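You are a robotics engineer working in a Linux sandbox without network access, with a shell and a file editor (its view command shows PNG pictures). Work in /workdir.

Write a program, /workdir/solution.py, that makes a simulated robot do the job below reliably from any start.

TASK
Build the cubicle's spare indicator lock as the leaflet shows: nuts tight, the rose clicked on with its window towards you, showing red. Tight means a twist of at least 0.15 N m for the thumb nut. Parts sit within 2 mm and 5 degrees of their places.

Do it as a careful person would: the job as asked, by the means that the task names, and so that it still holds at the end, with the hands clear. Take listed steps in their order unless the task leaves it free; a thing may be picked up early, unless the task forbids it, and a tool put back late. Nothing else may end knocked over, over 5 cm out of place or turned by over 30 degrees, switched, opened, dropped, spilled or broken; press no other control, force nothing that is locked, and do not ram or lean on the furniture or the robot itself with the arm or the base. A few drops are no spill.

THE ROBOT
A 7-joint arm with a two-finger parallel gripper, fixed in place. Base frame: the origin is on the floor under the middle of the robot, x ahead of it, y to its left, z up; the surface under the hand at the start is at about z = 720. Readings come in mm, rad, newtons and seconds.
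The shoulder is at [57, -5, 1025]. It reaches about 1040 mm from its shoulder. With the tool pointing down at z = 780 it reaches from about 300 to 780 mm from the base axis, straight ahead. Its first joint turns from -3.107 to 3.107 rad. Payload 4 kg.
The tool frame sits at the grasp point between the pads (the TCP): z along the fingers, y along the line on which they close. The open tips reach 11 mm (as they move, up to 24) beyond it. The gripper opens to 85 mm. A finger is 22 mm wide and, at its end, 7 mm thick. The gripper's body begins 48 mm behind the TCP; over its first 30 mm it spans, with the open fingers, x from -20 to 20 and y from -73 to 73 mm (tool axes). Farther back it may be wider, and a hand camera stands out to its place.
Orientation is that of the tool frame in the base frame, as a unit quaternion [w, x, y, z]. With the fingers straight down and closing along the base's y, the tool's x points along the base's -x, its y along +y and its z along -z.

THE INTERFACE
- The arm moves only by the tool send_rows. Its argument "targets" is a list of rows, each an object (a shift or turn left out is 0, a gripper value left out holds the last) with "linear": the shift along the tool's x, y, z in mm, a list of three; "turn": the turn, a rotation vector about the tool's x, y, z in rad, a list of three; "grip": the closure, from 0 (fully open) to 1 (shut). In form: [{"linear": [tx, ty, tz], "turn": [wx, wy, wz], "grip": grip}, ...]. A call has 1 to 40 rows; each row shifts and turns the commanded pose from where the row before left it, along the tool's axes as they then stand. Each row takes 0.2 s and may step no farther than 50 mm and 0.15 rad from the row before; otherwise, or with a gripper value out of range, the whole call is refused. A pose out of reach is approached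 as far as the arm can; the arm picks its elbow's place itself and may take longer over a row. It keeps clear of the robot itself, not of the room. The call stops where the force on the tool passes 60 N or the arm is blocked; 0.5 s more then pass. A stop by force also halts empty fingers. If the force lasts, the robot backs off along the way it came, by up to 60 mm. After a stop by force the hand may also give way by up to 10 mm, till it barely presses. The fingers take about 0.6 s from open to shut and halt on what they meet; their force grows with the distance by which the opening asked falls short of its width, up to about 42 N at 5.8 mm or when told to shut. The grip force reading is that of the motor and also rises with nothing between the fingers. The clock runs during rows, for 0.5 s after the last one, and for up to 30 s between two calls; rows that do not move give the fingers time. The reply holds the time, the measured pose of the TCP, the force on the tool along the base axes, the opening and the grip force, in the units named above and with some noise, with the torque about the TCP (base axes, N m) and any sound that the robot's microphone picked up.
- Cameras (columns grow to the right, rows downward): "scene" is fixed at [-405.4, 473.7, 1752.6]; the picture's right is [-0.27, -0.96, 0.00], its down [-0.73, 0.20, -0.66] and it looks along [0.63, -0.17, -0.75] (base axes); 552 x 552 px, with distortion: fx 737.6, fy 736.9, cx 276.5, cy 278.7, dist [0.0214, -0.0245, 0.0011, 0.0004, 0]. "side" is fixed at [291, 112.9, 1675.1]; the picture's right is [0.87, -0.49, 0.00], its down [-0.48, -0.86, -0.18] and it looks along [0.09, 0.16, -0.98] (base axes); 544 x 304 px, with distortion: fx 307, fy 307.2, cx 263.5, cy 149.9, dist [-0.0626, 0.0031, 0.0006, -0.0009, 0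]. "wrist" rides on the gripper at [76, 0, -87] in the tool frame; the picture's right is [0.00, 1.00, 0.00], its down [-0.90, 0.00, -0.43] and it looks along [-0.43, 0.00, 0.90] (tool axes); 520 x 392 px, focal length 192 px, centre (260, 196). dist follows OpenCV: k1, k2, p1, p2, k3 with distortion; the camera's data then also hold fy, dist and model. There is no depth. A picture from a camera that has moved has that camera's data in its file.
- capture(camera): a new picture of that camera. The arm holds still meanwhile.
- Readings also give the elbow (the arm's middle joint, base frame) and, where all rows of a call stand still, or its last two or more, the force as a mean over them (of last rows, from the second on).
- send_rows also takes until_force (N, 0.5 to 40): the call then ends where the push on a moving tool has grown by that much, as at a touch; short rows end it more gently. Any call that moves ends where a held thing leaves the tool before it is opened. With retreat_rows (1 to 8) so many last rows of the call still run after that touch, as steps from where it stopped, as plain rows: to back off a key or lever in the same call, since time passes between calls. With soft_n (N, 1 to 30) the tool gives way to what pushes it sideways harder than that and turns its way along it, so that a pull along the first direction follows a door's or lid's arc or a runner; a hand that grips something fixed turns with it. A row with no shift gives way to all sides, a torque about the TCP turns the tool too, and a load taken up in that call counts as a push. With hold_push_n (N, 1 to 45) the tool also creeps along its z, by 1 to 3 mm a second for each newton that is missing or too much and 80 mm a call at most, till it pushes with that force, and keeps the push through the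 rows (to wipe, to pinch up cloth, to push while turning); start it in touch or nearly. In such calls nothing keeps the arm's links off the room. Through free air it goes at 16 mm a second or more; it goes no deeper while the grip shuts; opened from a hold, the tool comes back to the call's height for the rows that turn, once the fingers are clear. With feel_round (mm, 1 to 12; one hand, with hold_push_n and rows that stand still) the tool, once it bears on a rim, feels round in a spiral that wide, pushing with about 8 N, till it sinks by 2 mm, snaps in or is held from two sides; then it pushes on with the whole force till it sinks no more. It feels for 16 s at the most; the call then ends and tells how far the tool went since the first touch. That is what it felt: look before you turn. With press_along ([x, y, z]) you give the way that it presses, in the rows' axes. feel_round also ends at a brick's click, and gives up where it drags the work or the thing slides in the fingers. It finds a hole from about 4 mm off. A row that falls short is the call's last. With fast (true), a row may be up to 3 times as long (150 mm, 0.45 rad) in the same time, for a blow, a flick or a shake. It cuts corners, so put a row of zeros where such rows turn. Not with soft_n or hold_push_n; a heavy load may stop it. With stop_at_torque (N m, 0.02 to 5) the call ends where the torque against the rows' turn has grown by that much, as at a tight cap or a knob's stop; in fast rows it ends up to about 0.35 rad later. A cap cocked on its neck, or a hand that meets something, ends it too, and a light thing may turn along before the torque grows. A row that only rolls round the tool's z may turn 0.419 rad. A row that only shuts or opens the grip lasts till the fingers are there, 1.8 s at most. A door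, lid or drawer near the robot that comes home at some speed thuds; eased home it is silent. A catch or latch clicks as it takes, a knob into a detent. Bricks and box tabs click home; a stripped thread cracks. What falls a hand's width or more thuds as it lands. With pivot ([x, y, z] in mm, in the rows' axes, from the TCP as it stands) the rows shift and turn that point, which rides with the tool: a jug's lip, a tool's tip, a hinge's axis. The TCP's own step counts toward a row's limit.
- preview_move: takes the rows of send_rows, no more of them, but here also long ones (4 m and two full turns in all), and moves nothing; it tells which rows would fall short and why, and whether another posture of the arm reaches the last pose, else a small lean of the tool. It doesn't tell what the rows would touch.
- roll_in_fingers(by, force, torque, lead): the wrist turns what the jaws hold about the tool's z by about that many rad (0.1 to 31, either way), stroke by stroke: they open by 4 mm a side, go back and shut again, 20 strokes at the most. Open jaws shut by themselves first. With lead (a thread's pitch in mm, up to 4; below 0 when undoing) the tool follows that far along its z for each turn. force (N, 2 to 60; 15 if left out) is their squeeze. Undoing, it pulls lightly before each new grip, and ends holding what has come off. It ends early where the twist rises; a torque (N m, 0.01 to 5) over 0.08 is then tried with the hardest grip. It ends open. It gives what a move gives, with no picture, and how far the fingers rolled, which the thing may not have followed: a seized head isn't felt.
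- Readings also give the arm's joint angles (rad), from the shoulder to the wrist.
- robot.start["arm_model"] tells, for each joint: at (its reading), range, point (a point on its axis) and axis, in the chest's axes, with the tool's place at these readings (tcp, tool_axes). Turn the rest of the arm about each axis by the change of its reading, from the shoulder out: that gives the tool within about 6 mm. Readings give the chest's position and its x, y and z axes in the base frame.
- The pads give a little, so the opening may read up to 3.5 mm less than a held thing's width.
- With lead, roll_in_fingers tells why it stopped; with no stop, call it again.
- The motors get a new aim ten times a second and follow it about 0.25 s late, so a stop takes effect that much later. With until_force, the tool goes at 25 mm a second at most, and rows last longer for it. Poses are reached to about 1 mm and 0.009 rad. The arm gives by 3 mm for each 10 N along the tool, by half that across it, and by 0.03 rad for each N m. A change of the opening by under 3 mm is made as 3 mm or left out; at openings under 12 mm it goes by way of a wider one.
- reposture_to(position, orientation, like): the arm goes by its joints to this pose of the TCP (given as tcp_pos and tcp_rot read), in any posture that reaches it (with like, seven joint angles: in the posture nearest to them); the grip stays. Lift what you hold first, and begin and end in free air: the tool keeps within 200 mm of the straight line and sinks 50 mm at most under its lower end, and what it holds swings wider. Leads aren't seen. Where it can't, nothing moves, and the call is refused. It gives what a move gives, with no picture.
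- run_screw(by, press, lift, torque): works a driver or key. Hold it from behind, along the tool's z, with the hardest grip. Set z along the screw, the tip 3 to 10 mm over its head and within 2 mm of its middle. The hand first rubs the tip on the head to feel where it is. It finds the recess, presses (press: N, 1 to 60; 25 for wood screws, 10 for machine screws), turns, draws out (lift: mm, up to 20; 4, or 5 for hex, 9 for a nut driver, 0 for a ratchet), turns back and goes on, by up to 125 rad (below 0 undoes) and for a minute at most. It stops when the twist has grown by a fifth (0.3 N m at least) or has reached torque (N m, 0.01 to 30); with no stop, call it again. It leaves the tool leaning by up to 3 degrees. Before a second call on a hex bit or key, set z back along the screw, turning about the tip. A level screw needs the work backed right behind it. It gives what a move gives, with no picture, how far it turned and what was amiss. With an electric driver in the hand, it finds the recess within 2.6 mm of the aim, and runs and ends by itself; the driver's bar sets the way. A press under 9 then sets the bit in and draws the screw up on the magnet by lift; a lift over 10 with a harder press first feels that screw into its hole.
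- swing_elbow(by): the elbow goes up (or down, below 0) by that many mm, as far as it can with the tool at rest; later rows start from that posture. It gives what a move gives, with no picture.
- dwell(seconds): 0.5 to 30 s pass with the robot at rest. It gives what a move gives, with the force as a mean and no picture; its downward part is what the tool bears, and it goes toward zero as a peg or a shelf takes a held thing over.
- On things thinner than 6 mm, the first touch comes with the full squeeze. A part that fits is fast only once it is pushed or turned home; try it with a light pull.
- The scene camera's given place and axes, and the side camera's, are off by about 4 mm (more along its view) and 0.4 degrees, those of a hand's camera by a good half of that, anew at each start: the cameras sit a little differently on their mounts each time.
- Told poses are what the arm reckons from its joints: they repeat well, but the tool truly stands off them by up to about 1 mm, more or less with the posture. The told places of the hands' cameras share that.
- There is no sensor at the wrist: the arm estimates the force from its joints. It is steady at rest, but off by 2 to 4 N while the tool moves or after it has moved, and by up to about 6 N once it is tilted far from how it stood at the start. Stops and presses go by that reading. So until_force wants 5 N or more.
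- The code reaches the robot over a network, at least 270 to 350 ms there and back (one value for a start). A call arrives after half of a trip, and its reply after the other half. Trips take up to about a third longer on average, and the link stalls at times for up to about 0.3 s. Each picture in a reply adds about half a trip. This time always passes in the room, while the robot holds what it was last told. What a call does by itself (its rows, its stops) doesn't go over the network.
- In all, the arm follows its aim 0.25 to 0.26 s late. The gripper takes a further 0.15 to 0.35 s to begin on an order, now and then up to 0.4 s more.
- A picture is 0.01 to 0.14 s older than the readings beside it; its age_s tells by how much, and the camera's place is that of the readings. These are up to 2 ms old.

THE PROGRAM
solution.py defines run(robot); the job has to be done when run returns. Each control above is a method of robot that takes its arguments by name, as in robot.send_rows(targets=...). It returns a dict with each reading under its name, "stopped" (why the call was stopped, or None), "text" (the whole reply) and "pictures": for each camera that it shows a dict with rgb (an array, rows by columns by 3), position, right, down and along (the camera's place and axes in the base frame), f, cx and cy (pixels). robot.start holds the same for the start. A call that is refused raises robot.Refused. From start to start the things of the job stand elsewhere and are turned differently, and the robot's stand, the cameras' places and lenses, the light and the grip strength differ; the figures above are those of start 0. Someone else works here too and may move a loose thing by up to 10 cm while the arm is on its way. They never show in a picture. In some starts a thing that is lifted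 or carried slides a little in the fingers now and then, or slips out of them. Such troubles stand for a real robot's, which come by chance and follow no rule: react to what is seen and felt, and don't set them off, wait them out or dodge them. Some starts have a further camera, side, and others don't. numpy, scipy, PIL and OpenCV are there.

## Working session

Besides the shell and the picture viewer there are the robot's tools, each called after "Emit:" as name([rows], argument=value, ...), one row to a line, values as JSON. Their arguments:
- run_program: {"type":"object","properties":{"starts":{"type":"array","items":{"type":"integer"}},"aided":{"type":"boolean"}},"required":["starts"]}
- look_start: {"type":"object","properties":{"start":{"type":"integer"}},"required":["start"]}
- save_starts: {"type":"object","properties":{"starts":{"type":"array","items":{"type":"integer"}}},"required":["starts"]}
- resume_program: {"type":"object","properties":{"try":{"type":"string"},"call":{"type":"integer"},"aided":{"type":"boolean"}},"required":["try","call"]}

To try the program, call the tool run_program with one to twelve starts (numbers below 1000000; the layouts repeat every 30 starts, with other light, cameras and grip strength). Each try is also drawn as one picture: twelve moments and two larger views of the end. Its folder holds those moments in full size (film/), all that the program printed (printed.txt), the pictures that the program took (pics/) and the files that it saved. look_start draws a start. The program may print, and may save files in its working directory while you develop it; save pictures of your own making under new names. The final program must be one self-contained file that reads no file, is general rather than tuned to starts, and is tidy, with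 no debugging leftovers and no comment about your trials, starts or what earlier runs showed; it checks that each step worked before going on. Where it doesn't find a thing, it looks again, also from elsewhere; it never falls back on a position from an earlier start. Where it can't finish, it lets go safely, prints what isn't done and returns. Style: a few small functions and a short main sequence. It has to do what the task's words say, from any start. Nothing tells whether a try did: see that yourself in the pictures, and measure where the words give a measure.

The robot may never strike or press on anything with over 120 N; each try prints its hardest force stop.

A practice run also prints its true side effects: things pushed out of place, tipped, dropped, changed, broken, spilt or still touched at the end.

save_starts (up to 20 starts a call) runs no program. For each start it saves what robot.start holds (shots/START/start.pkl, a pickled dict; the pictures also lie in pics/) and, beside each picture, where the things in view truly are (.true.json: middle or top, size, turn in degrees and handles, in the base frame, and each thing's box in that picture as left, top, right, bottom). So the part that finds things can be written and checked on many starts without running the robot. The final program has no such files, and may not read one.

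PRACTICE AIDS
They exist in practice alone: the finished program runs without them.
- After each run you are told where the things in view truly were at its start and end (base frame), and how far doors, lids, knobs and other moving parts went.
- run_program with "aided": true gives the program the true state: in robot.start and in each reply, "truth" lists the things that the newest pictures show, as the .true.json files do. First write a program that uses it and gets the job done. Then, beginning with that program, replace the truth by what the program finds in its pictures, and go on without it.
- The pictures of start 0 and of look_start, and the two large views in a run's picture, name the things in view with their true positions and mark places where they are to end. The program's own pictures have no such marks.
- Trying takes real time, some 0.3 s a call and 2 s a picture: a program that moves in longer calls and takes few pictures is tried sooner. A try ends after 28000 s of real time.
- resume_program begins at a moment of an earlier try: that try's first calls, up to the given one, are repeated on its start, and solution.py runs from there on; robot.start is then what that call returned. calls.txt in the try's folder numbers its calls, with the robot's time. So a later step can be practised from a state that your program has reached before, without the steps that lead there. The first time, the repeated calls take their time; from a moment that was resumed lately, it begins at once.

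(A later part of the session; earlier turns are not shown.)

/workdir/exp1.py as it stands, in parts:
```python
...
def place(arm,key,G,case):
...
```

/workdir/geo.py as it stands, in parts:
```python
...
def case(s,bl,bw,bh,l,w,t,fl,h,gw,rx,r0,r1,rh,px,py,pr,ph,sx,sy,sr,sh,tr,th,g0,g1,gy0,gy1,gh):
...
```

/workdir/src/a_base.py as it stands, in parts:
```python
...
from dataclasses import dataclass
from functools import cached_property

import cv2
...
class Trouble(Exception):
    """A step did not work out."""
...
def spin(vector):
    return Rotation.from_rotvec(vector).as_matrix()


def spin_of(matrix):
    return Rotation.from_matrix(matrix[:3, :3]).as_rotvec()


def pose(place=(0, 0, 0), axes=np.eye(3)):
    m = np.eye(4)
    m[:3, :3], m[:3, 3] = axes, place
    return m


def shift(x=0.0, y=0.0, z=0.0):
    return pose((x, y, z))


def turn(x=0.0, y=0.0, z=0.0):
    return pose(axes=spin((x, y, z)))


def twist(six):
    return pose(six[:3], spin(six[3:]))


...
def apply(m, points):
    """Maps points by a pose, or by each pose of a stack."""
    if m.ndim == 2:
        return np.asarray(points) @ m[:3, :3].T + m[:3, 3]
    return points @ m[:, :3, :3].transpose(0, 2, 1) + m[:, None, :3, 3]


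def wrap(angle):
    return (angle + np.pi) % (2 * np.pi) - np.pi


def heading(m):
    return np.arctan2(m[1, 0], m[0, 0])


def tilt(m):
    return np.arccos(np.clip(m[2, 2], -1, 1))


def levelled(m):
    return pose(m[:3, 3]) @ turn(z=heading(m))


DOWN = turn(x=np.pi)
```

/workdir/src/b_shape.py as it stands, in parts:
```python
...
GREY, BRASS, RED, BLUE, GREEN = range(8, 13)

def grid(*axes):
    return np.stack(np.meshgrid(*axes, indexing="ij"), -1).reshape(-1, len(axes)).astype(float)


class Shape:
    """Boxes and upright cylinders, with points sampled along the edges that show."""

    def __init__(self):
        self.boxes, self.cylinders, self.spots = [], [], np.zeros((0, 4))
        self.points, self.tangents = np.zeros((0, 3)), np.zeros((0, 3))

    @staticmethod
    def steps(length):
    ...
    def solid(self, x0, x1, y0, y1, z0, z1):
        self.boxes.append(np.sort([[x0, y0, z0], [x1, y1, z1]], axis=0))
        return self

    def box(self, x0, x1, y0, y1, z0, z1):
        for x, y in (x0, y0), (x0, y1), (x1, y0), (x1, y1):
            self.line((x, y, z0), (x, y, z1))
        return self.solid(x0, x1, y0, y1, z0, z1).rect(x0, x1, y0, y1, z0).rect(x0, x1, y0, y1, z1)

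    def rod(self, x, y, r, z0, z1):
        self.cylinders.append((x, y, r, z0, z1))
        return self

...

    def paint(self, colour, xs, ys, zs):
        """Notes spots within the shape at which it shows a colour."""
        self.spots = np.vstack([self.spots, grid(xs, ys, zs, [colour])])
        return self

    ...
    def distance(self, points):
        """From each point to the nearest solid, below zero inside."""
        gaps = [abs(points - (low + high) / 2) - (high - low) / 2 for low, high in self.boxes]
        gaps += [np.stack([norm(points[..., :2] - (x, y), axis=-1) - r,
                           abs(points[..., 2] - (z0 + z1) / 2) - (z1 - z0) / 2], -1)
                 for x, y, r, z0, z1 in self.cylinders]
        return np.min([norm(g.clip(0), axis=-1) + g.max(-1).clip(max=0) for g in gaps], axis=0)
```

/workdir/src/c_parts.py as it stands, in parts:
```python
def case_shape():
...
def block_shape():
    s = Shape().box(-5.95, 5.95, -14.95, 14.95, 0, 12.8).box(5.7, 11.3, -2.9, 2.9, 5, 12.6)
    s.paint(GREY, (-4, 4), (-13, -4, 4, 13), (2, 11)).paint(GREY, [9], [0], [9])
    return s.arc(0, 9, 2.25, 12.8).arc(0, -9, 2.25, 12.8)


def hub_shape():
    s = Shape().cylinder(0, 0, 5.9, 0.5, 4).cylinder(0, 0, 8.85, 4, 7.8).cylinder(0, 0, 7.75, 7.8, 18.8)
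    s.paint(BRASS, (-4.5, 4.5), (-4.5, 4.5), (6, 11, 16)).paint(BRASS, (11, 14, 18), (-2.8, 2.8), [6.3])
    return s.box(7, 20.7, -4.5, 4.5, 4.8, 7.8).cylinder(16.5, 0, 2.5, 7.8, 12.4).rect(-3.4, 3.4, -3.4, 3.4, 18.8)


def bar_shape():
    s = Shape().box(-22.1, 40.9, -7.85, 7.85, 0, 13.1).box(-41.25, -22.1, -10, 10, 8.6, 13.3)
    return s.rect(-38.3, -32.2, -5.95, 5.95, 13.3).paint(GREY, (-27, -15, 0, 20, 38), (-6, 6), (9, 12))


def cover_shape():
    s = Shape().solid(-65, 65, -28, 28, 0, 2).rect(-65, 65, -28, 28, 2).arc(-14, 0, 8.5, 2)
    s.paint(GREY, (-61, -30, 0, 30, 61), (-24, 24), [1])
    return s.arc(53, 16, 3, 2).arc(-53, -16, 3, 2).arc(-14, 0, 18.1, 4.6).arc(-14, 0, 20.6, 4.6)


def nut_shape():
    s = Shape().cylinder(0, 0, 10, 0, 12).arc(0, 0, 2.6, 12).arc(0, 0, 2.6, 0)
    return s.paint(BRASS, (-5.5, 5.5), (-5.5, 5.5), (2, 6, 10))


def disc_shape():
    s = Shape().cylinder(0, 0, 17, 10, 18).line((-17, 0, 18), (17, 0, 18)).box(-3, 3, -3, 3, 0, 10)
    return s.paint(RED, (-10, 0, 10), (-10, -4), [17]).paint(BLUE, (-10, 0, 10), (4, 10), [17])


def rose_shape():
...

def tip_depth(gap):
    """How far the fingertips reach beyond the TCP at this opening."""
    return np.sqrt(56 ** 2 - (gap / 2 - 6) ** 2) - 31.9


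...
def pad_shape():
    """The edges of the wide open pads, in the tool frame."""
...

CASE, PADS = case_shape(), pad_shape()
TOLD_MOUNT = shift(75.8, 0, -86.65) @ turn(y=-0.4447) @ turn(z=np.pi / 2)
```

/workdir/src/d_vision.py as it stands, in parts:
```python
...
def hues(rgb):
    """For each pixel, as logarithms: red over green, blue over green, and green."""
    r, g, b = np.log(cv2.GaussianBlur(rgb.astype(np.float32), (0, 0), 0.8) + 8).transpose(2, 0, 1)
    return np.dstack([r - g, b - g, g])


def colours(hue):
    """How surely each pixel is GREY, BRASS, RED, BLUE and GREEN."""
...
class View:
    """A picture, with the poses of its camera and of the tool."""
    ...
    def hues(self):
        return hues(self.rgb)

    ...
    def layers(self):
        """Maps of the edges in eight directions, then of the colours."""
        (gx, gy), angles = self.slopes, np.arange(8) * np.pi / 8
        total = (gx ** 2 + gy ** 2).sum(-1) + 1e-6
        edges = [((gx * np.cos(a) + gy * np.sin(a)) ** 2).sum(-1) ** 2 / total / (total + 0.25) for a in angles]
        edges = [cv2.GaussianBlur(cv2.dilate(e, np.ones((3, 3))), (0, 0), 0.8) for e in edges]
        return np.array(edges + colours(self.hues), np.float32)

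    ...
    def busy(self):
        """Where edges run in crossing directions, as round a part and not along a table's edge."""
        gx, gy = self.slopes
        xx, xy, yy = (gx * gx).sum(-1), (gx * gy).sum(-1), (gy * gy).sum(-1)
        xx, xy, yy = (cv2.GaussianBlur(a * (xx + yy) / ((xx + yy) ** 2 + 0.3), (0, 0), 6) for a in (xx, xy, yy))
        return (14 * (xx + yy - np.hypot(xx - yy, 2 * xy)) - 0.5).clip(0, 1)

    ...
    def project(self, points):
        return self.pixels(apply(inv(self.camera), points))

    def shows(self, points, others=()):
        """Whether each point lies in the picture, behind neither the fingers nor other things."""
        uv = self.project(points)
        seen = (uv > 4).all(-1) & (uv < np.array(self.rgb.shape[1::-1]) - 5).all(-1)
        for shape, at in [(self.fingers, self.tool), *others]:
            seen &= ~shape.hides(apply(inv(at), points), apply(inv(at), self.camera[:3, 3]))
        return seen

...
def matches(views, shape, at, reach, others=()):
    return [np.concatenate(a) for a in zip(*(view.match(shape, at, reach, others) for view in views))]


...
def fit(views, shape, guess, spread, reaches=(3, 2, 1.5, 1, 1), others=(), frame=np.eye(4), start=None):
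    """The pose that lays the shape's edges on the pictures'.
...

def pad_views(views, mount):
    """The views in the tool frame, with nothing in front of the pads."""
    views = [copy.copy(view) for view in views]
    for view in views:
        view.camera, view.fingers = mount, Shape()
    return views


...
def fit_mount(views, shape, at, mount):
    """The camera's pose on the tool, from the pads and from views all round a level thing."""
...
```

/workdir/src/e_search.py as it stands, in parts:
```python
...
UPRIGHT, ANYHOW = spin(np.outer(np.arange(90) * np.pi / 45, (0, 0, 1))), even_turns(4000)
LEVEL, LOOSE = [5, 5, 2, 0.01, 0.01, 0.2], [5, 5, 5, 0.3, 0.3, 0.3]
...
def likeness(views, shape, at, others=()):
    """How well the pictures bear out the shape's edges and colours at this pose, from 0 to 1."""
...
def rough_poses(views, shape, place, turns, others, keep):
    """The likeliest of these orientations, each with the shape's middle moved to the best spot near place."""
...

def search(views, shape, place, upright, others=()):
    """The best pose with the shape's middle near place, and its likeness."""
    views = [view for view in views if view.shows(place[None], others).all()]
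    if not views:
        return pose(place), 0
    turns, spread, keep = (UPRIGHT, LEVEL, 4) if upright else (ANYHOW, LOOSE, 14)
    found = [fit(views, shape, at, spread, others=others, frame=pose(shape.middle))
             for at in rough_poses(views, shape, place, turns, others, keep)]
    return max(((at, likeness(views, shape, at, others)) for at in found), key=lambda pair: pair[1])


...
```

```bash
cd /workdir; python - <<'E'
s=open('src/a_base.py').read()
s=s.replace("from functools import cached_property\n","from functools import cache, cached_property\nfrom itertools import islice, product\n")
s=s.replace('''def heading(m):
    return np.arctan2(m[1, 0], m[0, 0])


def tilt(m):
    return np.arccos(np.clip(m[2, 2], -1, 1))


def levelled(m):
    return pose(m[:3, 3]) @ turn(z=heading(m))
''','''def heading(m):
    return np.arctan2(m[..., 1, 0], m[..., 0, 0])


def tilt(m):
    return np.arccos(np.clip(m[..., 2, 2], -1, 1))


def levelled(m):
    return pose(m[:3, 3]) @ turn(z=heading(m))


def apart(a, b):
    """The distance and the angle between two poses."""
    return norm((a - b)[:3, 3]), norm(spin_of(inv(a) @ b))


def grid(*axes):
    return np.stack(np.meshgrid(*axes, indexing="ij"), -1).reshape(-1, len(axes)).astype(float)


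def round_about(count):
    return np.arange(count) * 2 * np.pi / count
''')
open('src/a_base.py','w').write(s)

s=open('src/b_shape.py').read()
a=s.index('def grid('); b=s.index('class Shape')
s=s[:a]+s[b:]
s=s.replace("self.boxes, self.cylinders, self.spots = [], [], np.zeros((0, 4))","self.boxes, self.cylinders, self.guards, self.spots = [], [], [], np.zeros((0, 4))")
s=s.replace('''    def paint(self''','''    def guard(self, x, y, r, z0, z1):
        """A cylinder that is in the fingers' way but hides nothing."""
        self.guards.append((x, y, r, z0, z1))
        return self

    def paint(self''')
s=s.replace("                 for x, y, r, z0, z1 in self.cylinders]","                 for x, y, r, z0, z1 in self.cylinders + self.guards]")
s+='''

def clearance(points, things):
    """From each point to the nearest of the things, which are pairs of a shape and its pose."""
    least = np.full(len(points), 99.0)
    for shape, at in things:
        local = apply(inv(at), points)
        near = norm(local - shape.middle, axis=1) < shape.radius + 60
        if near.any():
            least[near] = np.minimum(least[near], shape.distance(local[near]))
    return least
'''
open('src/b_shape.py','w').write(s)

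s=open('src/c_parts.py').read()
s=s.replace("    s.paint(GREY, (-61, -30, 0, 30, 61), (-24, 24), [1])\n","    s.paint(GREY, (-61, -30, 0, 30, 61), (-24, 24), [1]).guard(-14, 0, 20.6, 2, 4.6)\n")
s=s.replace('''def tip_depth(gap):''','''def board_shape():
    """The work board with its rests, and the table under it."""
    s = Shape().box(-290, 290, -135, 135, -9, 0).box(-700, 700, -180, 400, -60, -9)
    return s.solid(-60, 60, -98, -52, 0, 8).rod(-215, -55, 11, 0, 5).rod(144, 14, 11, 0, 12.5)


def tip_depth(gap):''')
s=s.replace('''CASE, PADS = case_shape(), pad_shape()
''','''@cache
def hand_points(*gaps):
    """Points on the hand and wrist, with the fingers at each of these openings, in the tool frame."""
    points = [grid((45, 70, 98), (0, 45), (-72, -100, -125)), grid((-40, 0, 40), (0, 45), (-120, -190, -260, -340))]
    for gap in gaps:
        y, tip = gap / 2, tip_depth(gap)
        points += [grid(np.linspace(-11, 11, 7), (y, y + 3.4, y + 6.8), tip - np.array([0, 3, 6, 10, 16, 24]))]
        points += [grid((-8, 0, 8), [y + 3 + 0.4 * up], [tip - up]) for up in (13, 19, 26, 37)]
        points += [grid((-20, 0, 20), (0, 20, y + 31), (-35, -48, -78))]
    return np.vstack([np.vstack(points) * (1, side, 1) for side in (-1, 1)])


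@dataclass(eq=False)
class Part:
    name: str
    shape: Shape
    seat: tuple  # where it belongs, in the case's frame
    depth: float  # from where it first meets what takes it, down to its seat
    slack: float  # how far above its seat it may be let go
    holds: list  # for each: the point to grip, the width there, and the turns about z of the grip
    at: np.ndarray = None  # where it was last seen
    fitted: bool = False

    @cached_property
    def grasps(self):
        """Poses of the tool in the part's frame, with the widths gripped and how awkward they are."""
        leans, sides, bites = np.radians([0, 8, 15, 23, 32, 41, 50, 65, 80, 95]), (0, 2, 4, 6, 8), (5, 3, 1.5, 8, 11)
        poses, widths, costs = [], [], []
        for rank, (point, width, yaws) in enumerate(self.holds):
            turns = shift(*point) @ np.array([turn(z=yaw) for yaw in yaws])
            for lean, side, bite in product({*leans, *-leans}, {*sides, *np.negative(sides)}, bites):
                poses += list(turns @ turn(y=lean) @ shift(side, 0, tip_depth(width) - bite) @ DOWN)
                costs += [0.5 * rank + 0.8 * abs(lean) + 0.03 * abs(side) + 0.02 * abs(bite - 5)] * len(yaws)
                widths += [width] * len(yaws)
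        return np.array(poses), np.array(widths), np.array(costs)


def lock_parts():
    """In the leaflet's order. Seated, all are turned like the case."""
    ways, all_round = round_about(2), round_about(24)
    return [
        Part("click block", block_shape(), (-36, 0, 14), 9, 5, [((0, 0, 10), 30, ways), ((2.7, 0, 10), 17.3, ways + np.pi / 2)]),
        Part("crank hub", hub_shape(), (-14, 0, 14), 4, 1.8, [((0, 0, 15), 15.6, all_round)]),
        Part("latch bar", bar_shape(), (37.75, 0, 14), 14, 3, [((-1, 0, 11), 15.8, ways)]),
        Part("cover", cover_shape(), (0, 0, 28), 14, 3.5, [((0, 0, 1), 56, ways)]),
        Part("left nut", NUT, (-53, -16, 36), 6, 2, [((0, 0, 6.5), 20, all_round)]),
        Part("right nut", NUT, (53, 16, 36), 6, 2, [((0, 0, 6.5), 20, all_round)]),
        Part("disc", disc_shape(), (-14, 0, 23), 10, 2, [((0, 0, 15), 34, all_round)]),
        Part("rose", rose_shape(), (-14, 0, 30), 12, 2.5, [((0, 0, 7), 48, all_round)])]


CASE, NUT, BOARD, PADS = case_shape(), nut_shape(), board_shape(), pad_shape()
LEAFLET, LEAFLET_PLACE = Shape().box(-350, 350, 0, 60, -20, 320), shift(0, 134, -9) @ turn(x=-np.pi / 6)
''')
open('src/c_parts.py','w').write(s)

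s=open('src/d_vision.py').read()
a=s.index('def pad_views')
s=s[:a]+'''def fit_mount(views, shape, at):
    """The camera's pose on the tool, from views all round a level thing and from the open pads."""
    stiffness = 1 / np.array([50, 50, 50, 0.005, 0.005, 1, 3, 3, 4, 0.005, 0.005, 0.005]) ** 2
    mount, total, pad_views = TOLD_MOUNT, np.zeros(12), [copy.copy(view) for view in views]
    for reach, pads in [(reach, 0) for reach in (8, 8, 6, 6, 4, 4, 3, 2, 1.5, 1)] + [(reach, 1) for reach in (2, 2, 1.5, 1, 1, 1)]:
        for view, pad_view in zip(views, pad_views):
            view.camera, pad_view.camera, pad_view.fingers = view.tool @ mount, mount, Shape()
        offsets, weights, rates = matches(pad_views, PADS, np.eye(4), reach)
        of_pads = offsets, pads * weights, rates * np.repeat([0, 1], 6)
        offsets, weights, rates = (np.concatenate(a) for a in zip(of_pads, matches(views, shape, at, reach)))
        weights = weights / reach ** 2
        step = np.linalg.solve(rates.T @ (weights[:, None] * rates) + np.diag(stiffness),
                               rates.T @ (weights * offsets) - stiffness * total)
        at, mount, total = at @ twist(step[:6]), mount @ twist(step[6:]), total + step
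    return at, mount
'''
open('src/d_vision.py','w').write(s)

s=open('src/e_search.py').read()
a=s.index('def search(')
s=s[:a]+'''def search(views, shape, place, upright, others, solids):
    """The best pose with the shape's middle near place and the shape resting on the solids, and its likeness."""
    views = sorted((view for view in views if view.shows(place[None], others).all()),
                   key=lambda view: norm(view.camera[:3, 3] - place))[:4]
    if not views:
        return None, 0
    turns, spread, keep = (UPRIGHT, LEVEL, 3) if upright else (ANYHOW, LOOSE, 14)
    middle = pose(shape.middle)

    def polished(at, reaches=(3, 2, 1.5, 1, 1)):
        at = fit(views, shape, at, spread, reaches, others, middle)
        rests = abs(clearance(apply(at, shape.points), solids).min()) < 4.5
        upside_down = tilt(at) > 2.2 and shape is not NUT
        return at, rests * likeness(views, shape, at, others) * (1 - 0.15 * upside_down)

    best, _ = max(map(polished, rough_poses(views, shape, place, turns, others, keep)), key=second)
    twins = [np.eye(4), turn(z=np.pi)] + [turn(x=np.pi), turn(y=np.pi)] * (not upright)
    return max((polished(best @ middle @ twin @ inv(middle), (2, 2, 1.5, 1.5, 1, 1, 1)) for twin in twins), key=second)


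def second(pair):
    return pair[1]


def likely_places(views, board, shape, others):
    """The spots on and around the board that show most of the shape's colours, best first."""
    us, vs = np.arange(-402, 403, 3), np.arange(-162, 130, 3)
    cells, own = grid(us, vs, [2]), np.unique(shape.spots[:, 3]).astype(int)
    points, beside = apply(board, cells), (abs(cells[:, :2]) > (286, 131)).any(1)
    total, count = np.zeros(len(cells)), np.full(len(cells), 0.3)
    for view in views:
        x, y = view.project(points).round().astype(int).T
        seen = view.shows(points) & (y < view.centre[1] + 8)
        count[seen] += 1
        seen[seen] = view.shows(points[seen], others)
        x, y = x[seen], y[seen]
        total[seen] += view.layers[own[:, None], y, x].max(0) * np.where(beside[seen] & (GREY in own), view.busy[y, x], 1)
    total[clearance(points + (0, 0, 3), others) < 7] = 0
    share = cv2.GaussianBlur((total / count).reshape(len(us), -1), (0, 0), shape.radius / 8, borderType=cv2.BORDER_CONSTANT).ravel()
    while share.max() > 0.05:
        best = points[share.argmax()]
        share[norm(points - best, axis=1) < 0.7 * shape.radius + 9] = 0
        yield best + (0, 0, shape.middle[2] - 2)


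def board_in(picture, height):
    """The pose of the green board's top, with y away from the robot, or None unless all of it shows."""
    span = np.arange(-1200, 1201, 3)
    ray = grid(span, span, [height]).reshape(len(span), -1, 3) - picture["position"]
    uv = ray @ np.c_[picture["right"], picture["down"]] / (ray @ picture["along"]).clip(1)[..., None]
    bend = 1 + picture.get("dist", [0])[0] * (uv ** 2).sum(-1, keepdims=True).clip(max=2)
    uv = uv * bend * picture["f"] + (picture["cx"] - 0.5, picture["cy"] - 0.5)
    green = colours(hues(cv2.remap(picture["rgb"], uv.astype(np.float32), None, cv2.INTER_LINEAR)))[-1] > 0.5
    green = cv2.morphologyEx(green.astype(np.uint8), cv2.MORPH_OPEN, np.ones((5, 5)))
    for contour in cv2.findContours(green.T.copy(), cv2.RETR_EXTERNAL, cv2.CHAIN_APPROX_SIMPLE)[0]:
        middle, size, degrees = cv2.minAreaRect(contour)
        if (abs(np.sort(size) * 3 / (268, 577) - 1) < 0.08).all():
            at = shift(*(np.array(middle) * 3 - 1200), height) @ turn(z=np.radians(degrees + 90 * (size[0] < size[1])))
            return at if at[:2, 1] @ at[:2, 3] > 0 else at @ turn(z=np.pi)
    return None
'''
open('src/e_search.py','w').write(s)
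E
cat > src/f_arm.py <<'E'
# ---------------------------------------------------------------- the arm

class Arm:
    """Moves the tool to poses in the base frame and takes pictures with the hand camera."""

    def __init__(self, robot):
        self.robot, self.reading = robot, robot.start
        self.mount, self.offset = TOLD_MOUNT, np.zeros(3)
        self.aim = self.tool
        model = robot.start["arm_model"]
        first, shoulder, _, elbow, _, wrist, _ = np.array(model["point"])
        self.shoulder = np.add(robot.start["chest position"], (*first[:2], shoulder[2]))
        self.span, self.hand = norm(elbow - shoulder) + norm(wrist - elbow) - 7, norm(model["tcp"] - wrist)

    @property
    def tool(self):
        w, x, y, z = self.reading["tcp_rot"]
        return pose(self.reading["tcp_pos"] + self.offset, Rotation.from_quat([x, y, z, w]).as_matrix())

    @property
    def gap(self):
        return self.reading["finger_gap"]

    def bearing(self, at):
        return np.arctan2(at[..., 1, 3] - self.shoulder[1], at[..., 0, 3] - self.shoulder[0])

    def wrist(self, at):
        """From the shoulder to the wrist, with the tool at this pose."""
        return at[..., :3, 3] - self.hand * at[..., :3, 2] - self.shoulder

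    def strain(self, poses):
        """How awkward each pose of the tool is for the arm; infinite where it can't be taken."""
        lean, wrist = np.pi - tilt(poses), self.wrist(poses)
        beyond = (norm(wrist, axis=-1) - self.span).clip(0) / self.hand
        cramped = (330 - norm(wrist[..., :2], axis=-1)).clip(0) / 100
        rolled = (abs(wrap(heading(poses) - self.bearing(poses))) - 2.3).clip(0)
        cost = 0.3 * lean + 0.6 * lean ** 2 + 12 * beyond + 2 * cramped ** 2 + 0.8 * rolled ** 2
        return np.where((lean < 0.95) & (beyond < 0.2) & (cramped < 0.75), cost, np.inf)

    def reaching(self, target, pivot):
        """The least tilt about pivot that brings the target within reach."""
        bearing = self.bearing(target)
        for angle in np.arange(0, 0.9, 0.005):
            lean = pose(pivot) @ turn(angle * np.sin(bearing), -angle * np.cos(bearing)) @ pose(-pivot)
            if norm(self.wrist(lean @ target)) < self.span:
                break
        return lean

    def lean_and_roll(self, at):
        """The tool's lean from straight down, and its roll from facing away from the robot."""
        axis = np.cross((0, 0, -1.0), at[:3, 2])
        lean = axis / (norm(axis) + 1e-12) * np.arctan2(norm(axis), -at[2, 2])
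        return lean, wrap(heading(spin(-lean) @ at[:3, :3]) - self.bearing(at))

    def path(self, start, end, step):
        """Poses along a straight line, rolling the way that keeps the wrist off its stops."""
        (lean0, roll0), (lean1, roll1) = self.lean_and_roll(start), self.lean_and_roll(end)
        roll, joint = wrap(roll1 - roll0), self.reading["joint angles"][6]
        if abs(roll) > 0.3:
            roll = wrap(joint + roll) - joint
        sweep, way = roll + wrap(self.bearing(end) - self.bearing(start)), (end - start)[:3, 3]
        count = int(max(norm(way) / step, (abs(sweep) + norm(lean1 - lean0)) / 0.145)) + 1
        return np.array([pose(start[:3, 3] + t * way, spin(lean0 + t * (lean1 - lean0)))
                         @ turn(z=roll0 + self.bearing(start) + t * sweep) @ DOWN for t in np.arange(count + 1) / count])

    def call(self, control, **arguments):
        """Returns why the call was stopped, or None."""
        self.reading = getattr(self.robot, control)(**arguments)
        return self.reading["stopped"]

    def move(self, *targets, step=45, **options):
        """Goes through the targets. Returns why that ended early, or None."""
        rows, stopped = [], None
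        for start, end in zip((self.aim, *targets), targets):
            poses = self.path(start, end, step)
            rows += [{"linear": m[:3, 3].tolist(), "turn": spin_of(m).tolist()} for m in inv(poses[:-1]) @ poses[1:]]
        while rows and not stopped:
            rows, stopped = rows[40:], self.call("send_rows", targets=rows[:40], **options)
            if not stopped and "out of reach" in self.reading["text"]:
                stopped = "out of reach"
        self.aim = self.tool if stopped else targets[-1]
        return stopped

    def go(self, *targets, step=45):
        """A move that nothing should stop."""
        stopped = self.move(*targets, step=step)
        if stopped:
            raise Trouble(f"the move ended early: {stopped}")

    def settle(self, target, within=0.35):
        """Goes to the target and comes at it again until the joints' friction leaves it close."""
        self.go(target, step=15)
        for _ in range(5):
            error = (target - self.tool)[:3, 3] * (1, 1, 0)
            dbg("    settle", error.round(2))  #DBG
            if norm(error) < within:
                break
            self.aim, away = pose(-0.8 * error) @ self.aim, pose(-3 * target[:3, 2] - 2 * self.wrist(target) / self.span) @ target
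            self.go(away, away, away, target)

    def open_to(self, gap):
        self.call("send_rows", targets=[{"grip": float(np.clip(1 - gap / 85, 0, 1))}])

    def look(self):
        picture = self.robot.capture(camera="wrist")["pictures"]["wrist"]
        view = View(picture, self.mount, self.gap)
        drift = 0.4 * (view.tool - self.tool)[:3, 3]
        self.offset, self.aim = self.offset + drift, pose(drift) @ self.aim
        return view

    def viewpoint(self, place, yaw, height, lean=0.0):
        """A pose of the tool with the camera so high over place, on the side given by yaw."""
        target = pose(place) @ turn(z=yaw) @ turn(y=lean) @ shift(0.2 * height - 76, 0, height - 87) @ DOWN
        return self.reaching(shift(z=10) @ target, place) @ target

    def twisted(self):
        joints = self.reading["joint angles"]
        return abs(joints[2]) > 1.3 or abs(joints[4]) > 1.4 or joints[5] < 0

    def untwist(self, target):
        """Goes to the target by the joints, ending with the elbow up and the wrist bent down."""
        x, y, z, w = Rotation.from_matrix(target[:3, :3]).as_quat()
        like = [self.bearing(target), 0.6, 0, 1.4, 0, 1.1, self.lean_and_roll(target)[1]]
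        stopped = self.call("reposture_to", position=(target[:3, 3] - self.offset).tolist(),
                            orientation=[w, x, y, z], like=np.array(like).tolist())
        self.aim = self.tool
        if stopped:
            raise Trouble(f"the change of posture ended early: {stopped}")
E
```

```text
(no output)
```

```bash
cd /workdir && ls && cat mk.sh && wc -l src/* && cat src/a_base.py src/b_shape.py
```

```text
body.py
crops.py
dev.py
eng0.py
exp1.py
exp2.py
fit6.pkl
geo.py
hubfit.py
lib.py
lib0.py
mk.sh
mont.py
mounts.pkl
ortho.py
pics
runs
shots
solution.py
src
start0
summ.py
t1.py
t10.py
t11.py
t2.py
t3.py
t4.py
t5.py
t6.py
t7.py
t8.py
t9.py
up.py
v
#!/bin/bash
cd /workdir; out=$1; shift; for f in src/[a-z]_*.py "$@"; do cat $f; echo; echo; done | cat -s | awk 'BEGIN{b=0} /^$/{b++;next} {if(b>0){print ""; if($0 ~ /^(def |class |@|# ---)/ && prev !~ /^# ---/ || ($0 ~ /^[A-Z]/ && prev ~ /^ /)) print ""} b=0; print; prev=$0}' > $out
   92 src/a_base.py
  123 src/b_shape.py
  142 src/c_parts.py
  144 src/d_vision.py
  130 src/e_search.py
  128 src/f_arm.py
  759 total
"""Assembles the cubicle's indicator lock in the leaflet's order.

Lengths are in mm, angles in rad. Poses are 4 x 4 matrices. Each part is found and measured by
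matching a model of its edges to the hand camera's pictures.
"""
import copy
from dataclasses import dataclass
from functools import cache, cached_property
from itertools import islice, product

import cv2
import numpy as np
from numpy.linalg import inv, norm
from scipy.sparse import csr_matrix
from scipy.spatial.transform import Rotation


class Trouble(Exception):
    """A step did not work out."""


# ---------------------------------------------------------------- poses

def spin(vector):
    return Rotation.from_rotvec(vector).as_matrix()


def spin_of(matrix):
    return Rotation.from_matrix(matrix[:3, :3]).as_rotvec()


def pose(place=(0, 0, 0), axes=np.eye(3)):
    m = np.eye(4)
    m[:3, :3], m[:3, 3] = axes, place
    return m


def shift(x=0.0, y=0.0, z=0.0):
    return pose((x, y, z))


def turn(x=0.0, y=0.0, z=0.0):
    return pose(axes=spin((x, y, z)))


def twist(six):
    return pose(six[:3], spin(six[3:]))


def twist_of(m):
    return np.r_[m[:3, 3], spin_of(m)]


def apply(m, points):
    """Maps points by a pose, or by each pose of a stack."""
    if m.ndim == 2:
        return np.asarray(points) @ m[:3, :3].T + m[:3, 3]
    return points @ m[:, :3, :3].transpose(0, 2, 1) + m[:, None, :3, 3]


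def wrap(angle):
    return (angle + np.pi) % (2 * np.pi) - np.pi


def heading(m):
    return np.arctan2(m[..., 1, 0], m[..., 0, 0])


def tilt(m):
    return np.arccos(np.clip(m[..., 2, 2], -1, 1))


def levelled(m):
    return pose(m[:3, 3]) @ turn(z=heading(m))


def apart(a, b):
    """The distance and the angle between two poses."""
    return norm((a - b)[:3, 3]), norm(spin_of(inv(a) @ b))


def grid(*axes):
    return np.stack(np.meshgrid(*axes, indexing="ij"), -1).reshape(-1, len(axes)).astype(float)


def round_about(count):
    return np.arange(count) * 2 * np.pi / count


DOWN = turn(x=np.pi)


# ---------------------------------------------------------------- shapes

GREY, BRASS, RED, BLUE, GREEN = range(8, 13)


class Shape:
    """Boxes and upright cylinders, with points sampled along the edges that show."""

    def __init__(self):
        self.boxes, self.cylinders, self.guards, self.spots = [], [], [], np.zeros((0, 4))
        self.points, self.tangents = np.zeros((0, 3)), np.zeros((0, 3))

    @staticmethod
    def steps(length):
        count = max(2, int(length / 1.3))
        return (np.arange(count) + 0.5) / count

    def edge(self, points, tangents):
        self.points, self.tangents = np.vstack([self.points, points]), np.vstack([self.tangents, tangents])
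        return self

    def line(self, a, b):
        way = np.subtract(b, a)
        t = self.steps(norm(way))[:, None]
        return self.edge(a + t * way, 0 * t + way / norm(way))

    def arc(self, x, y, r, z, start=0.0, span=2 * np.pi):
        a = start + span * self.steps(r * span)
        return self.edge(np.c_[x + r * np.cos(a), y + r * np.sin(a), z + 0 * a], np.c_[-np.sin(a), np.cos(a), 0 * a])

    def loop(self, corners, z):
        for a, b in zip(corners, corners[1:] + corners[:1]):
            self.line((*a, z), (*b, z))
        return self

    def rect(self, x0, x1, y0, y1, z):
        return self.loop([(x0, y0), (x1, y0), (x1, y1), (x0, y1)], z)

    def solid(self, x0, x1, y0, y1, z0, z1):
        self.boxes.append(np.sort([[x0, y0, z0], [x1, y1, z1]], axis=0))
        return self

    def box(self, x0, x1, y0, y1, z0, z1):
        for x, y in (x0, y0), (x0, y1), (x1, y0), (x1, y1):
            self.line((x, y, z0), (x, y, z1))
        return self.solid(x0, x1, y0, y1, z0, z1).rect(x0, x1, y0, y1, z0).rect(x0, x1, y0, y1, z1)

    def rod(self, x, y, r, z0, z1):
        self.cylinders.append((x, y, r, z0, z1))
        return self

    def cylinder(self, x, y, r, z0, z1):
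        return self.rod(x, y, r, z0, z1).arc(x, y, r, z0).arc(x, y, r, z1)

    def guard(self, x, y, r, z0, z1):
        """A cylinder that is in the fingers' way but hides nothing."""
        self.guards.append((x, y, r, z0, z1))
        return self

    def paint(self, colour, xs, ys, zs):
        """Notes spots within the shape at which it shows a colour."""
        self.spots = np.vstack([self.spots, grid(xs, ys, zs, [colour])])
        return self

    @cached_property
    def middle(self):
        return (self.points.min(0) + self.points.max(0)) / 2

    @cached_property
    def radius(self):
        return norm(self.points - self.middle, axis=1).max()

    def outline(self, eyes, every=1):
        """Edge points and their directions, as seen from each of the eyes."""
        points, tangents = [np.tile(self.points[::every], (len(eyes), 1, 1))], [self.tangents[::every]]
        for x, y, r, z0, z1 in self.cylinders:
            dx, dy, t = eyes[:, :1] - x, eyes[:, 1:2] - y, self.steps((z1 - z0) / every)
            for side in -1, 1:
                a = np.arctan2(dy, dx) + side * np.arccos(r / np.maximum(r, np.hypot(dx, dy))) + 0 * t
                points.append(np.stack([x + r * np.cos(a), y + r * np.sin(a), z0 + (z1 - z0) * t + 0 * a], -1))
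                tangents.append(np.tile([0, 0, 1.0], (len(t), 1)))
        return np.concatenate(points, 1), np.vstack(tangents)

    def hides(self, points, eye, skin=0.06):
        """Whether a solid lies between each point and the eye."""
        ray = eye - points + 1e-7
        hidden = np.zeros(ray.shape[:-1], bool)
        for low, high in self.boxes:
            enter, leave = 0, 1
            for k in range(3):
                a, b = (low[k] + skin - points[..., k]) / ray[..., k], (high[k] - skin - points[..., k]) / ray[..., k]
                enter, leave = np.maximum(enter, np.minimum(a, b)), np.minimum(leave, np.maximum(a, b))
            hidden |= enter < leave
        flat = (ray[..., :2] ** 2).sum(-1)
        for x, y, r, z0, z1 in self.cylinders:
            q = points[..., :2] - (x, y)
            middle = -(q * ray[..., :2]).sum(-1) / flat
            half = np.sqrt((middle ** 2 - ((q ** 2).sum(-1) - (r - skin) ** 2) / flat).clip(0))
            a, b = (z0 + skin - points[..., 2]) / ray[..., 2], (z1 - skin - points[..., 2]) / ray[..., 2]
            hidden |= (np.maximum(middle - half, np.minimum(a, b)).clip(0)
                       < np.minimum(middle + half, np.maximum(a, b)).clip(max=1))
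        return hidden

    def distance(self, points):
        """From each point to the nearest solid, below zero inside."""
        gaps = [abs(points - (low + high) / 2) - (high - low) / 2 for low, high in self.boxes]
        gaps += [np.stack([norm(points[..., :2] - (x, y), axis=-1) - r,
                           abs(points[..., 2] - (z0 + z1) / 2) - (z1 - z0) / 2], -1)
                 for x, y, r, z0, z1 in self.cylinders + self.guards]
        return np.min([norm(g.clip(0), axis=-1) + g.max(-1).clip(max=0) for g in gaps], axis=0)




def clearance(points, things):
    """From each point to the nearest of the things, which are pairs of a shape and its pose."""
    least = np.full(len(points), 99.0)
    for shape, at in things:
        local = apply(inv(at), points)
        near = norm(local - shape.middle, axis=1) < shape.radius + 60
        if near.any():
            least[near] = np.minimum(least[near], shape.distance(local[near]))
    return least
```

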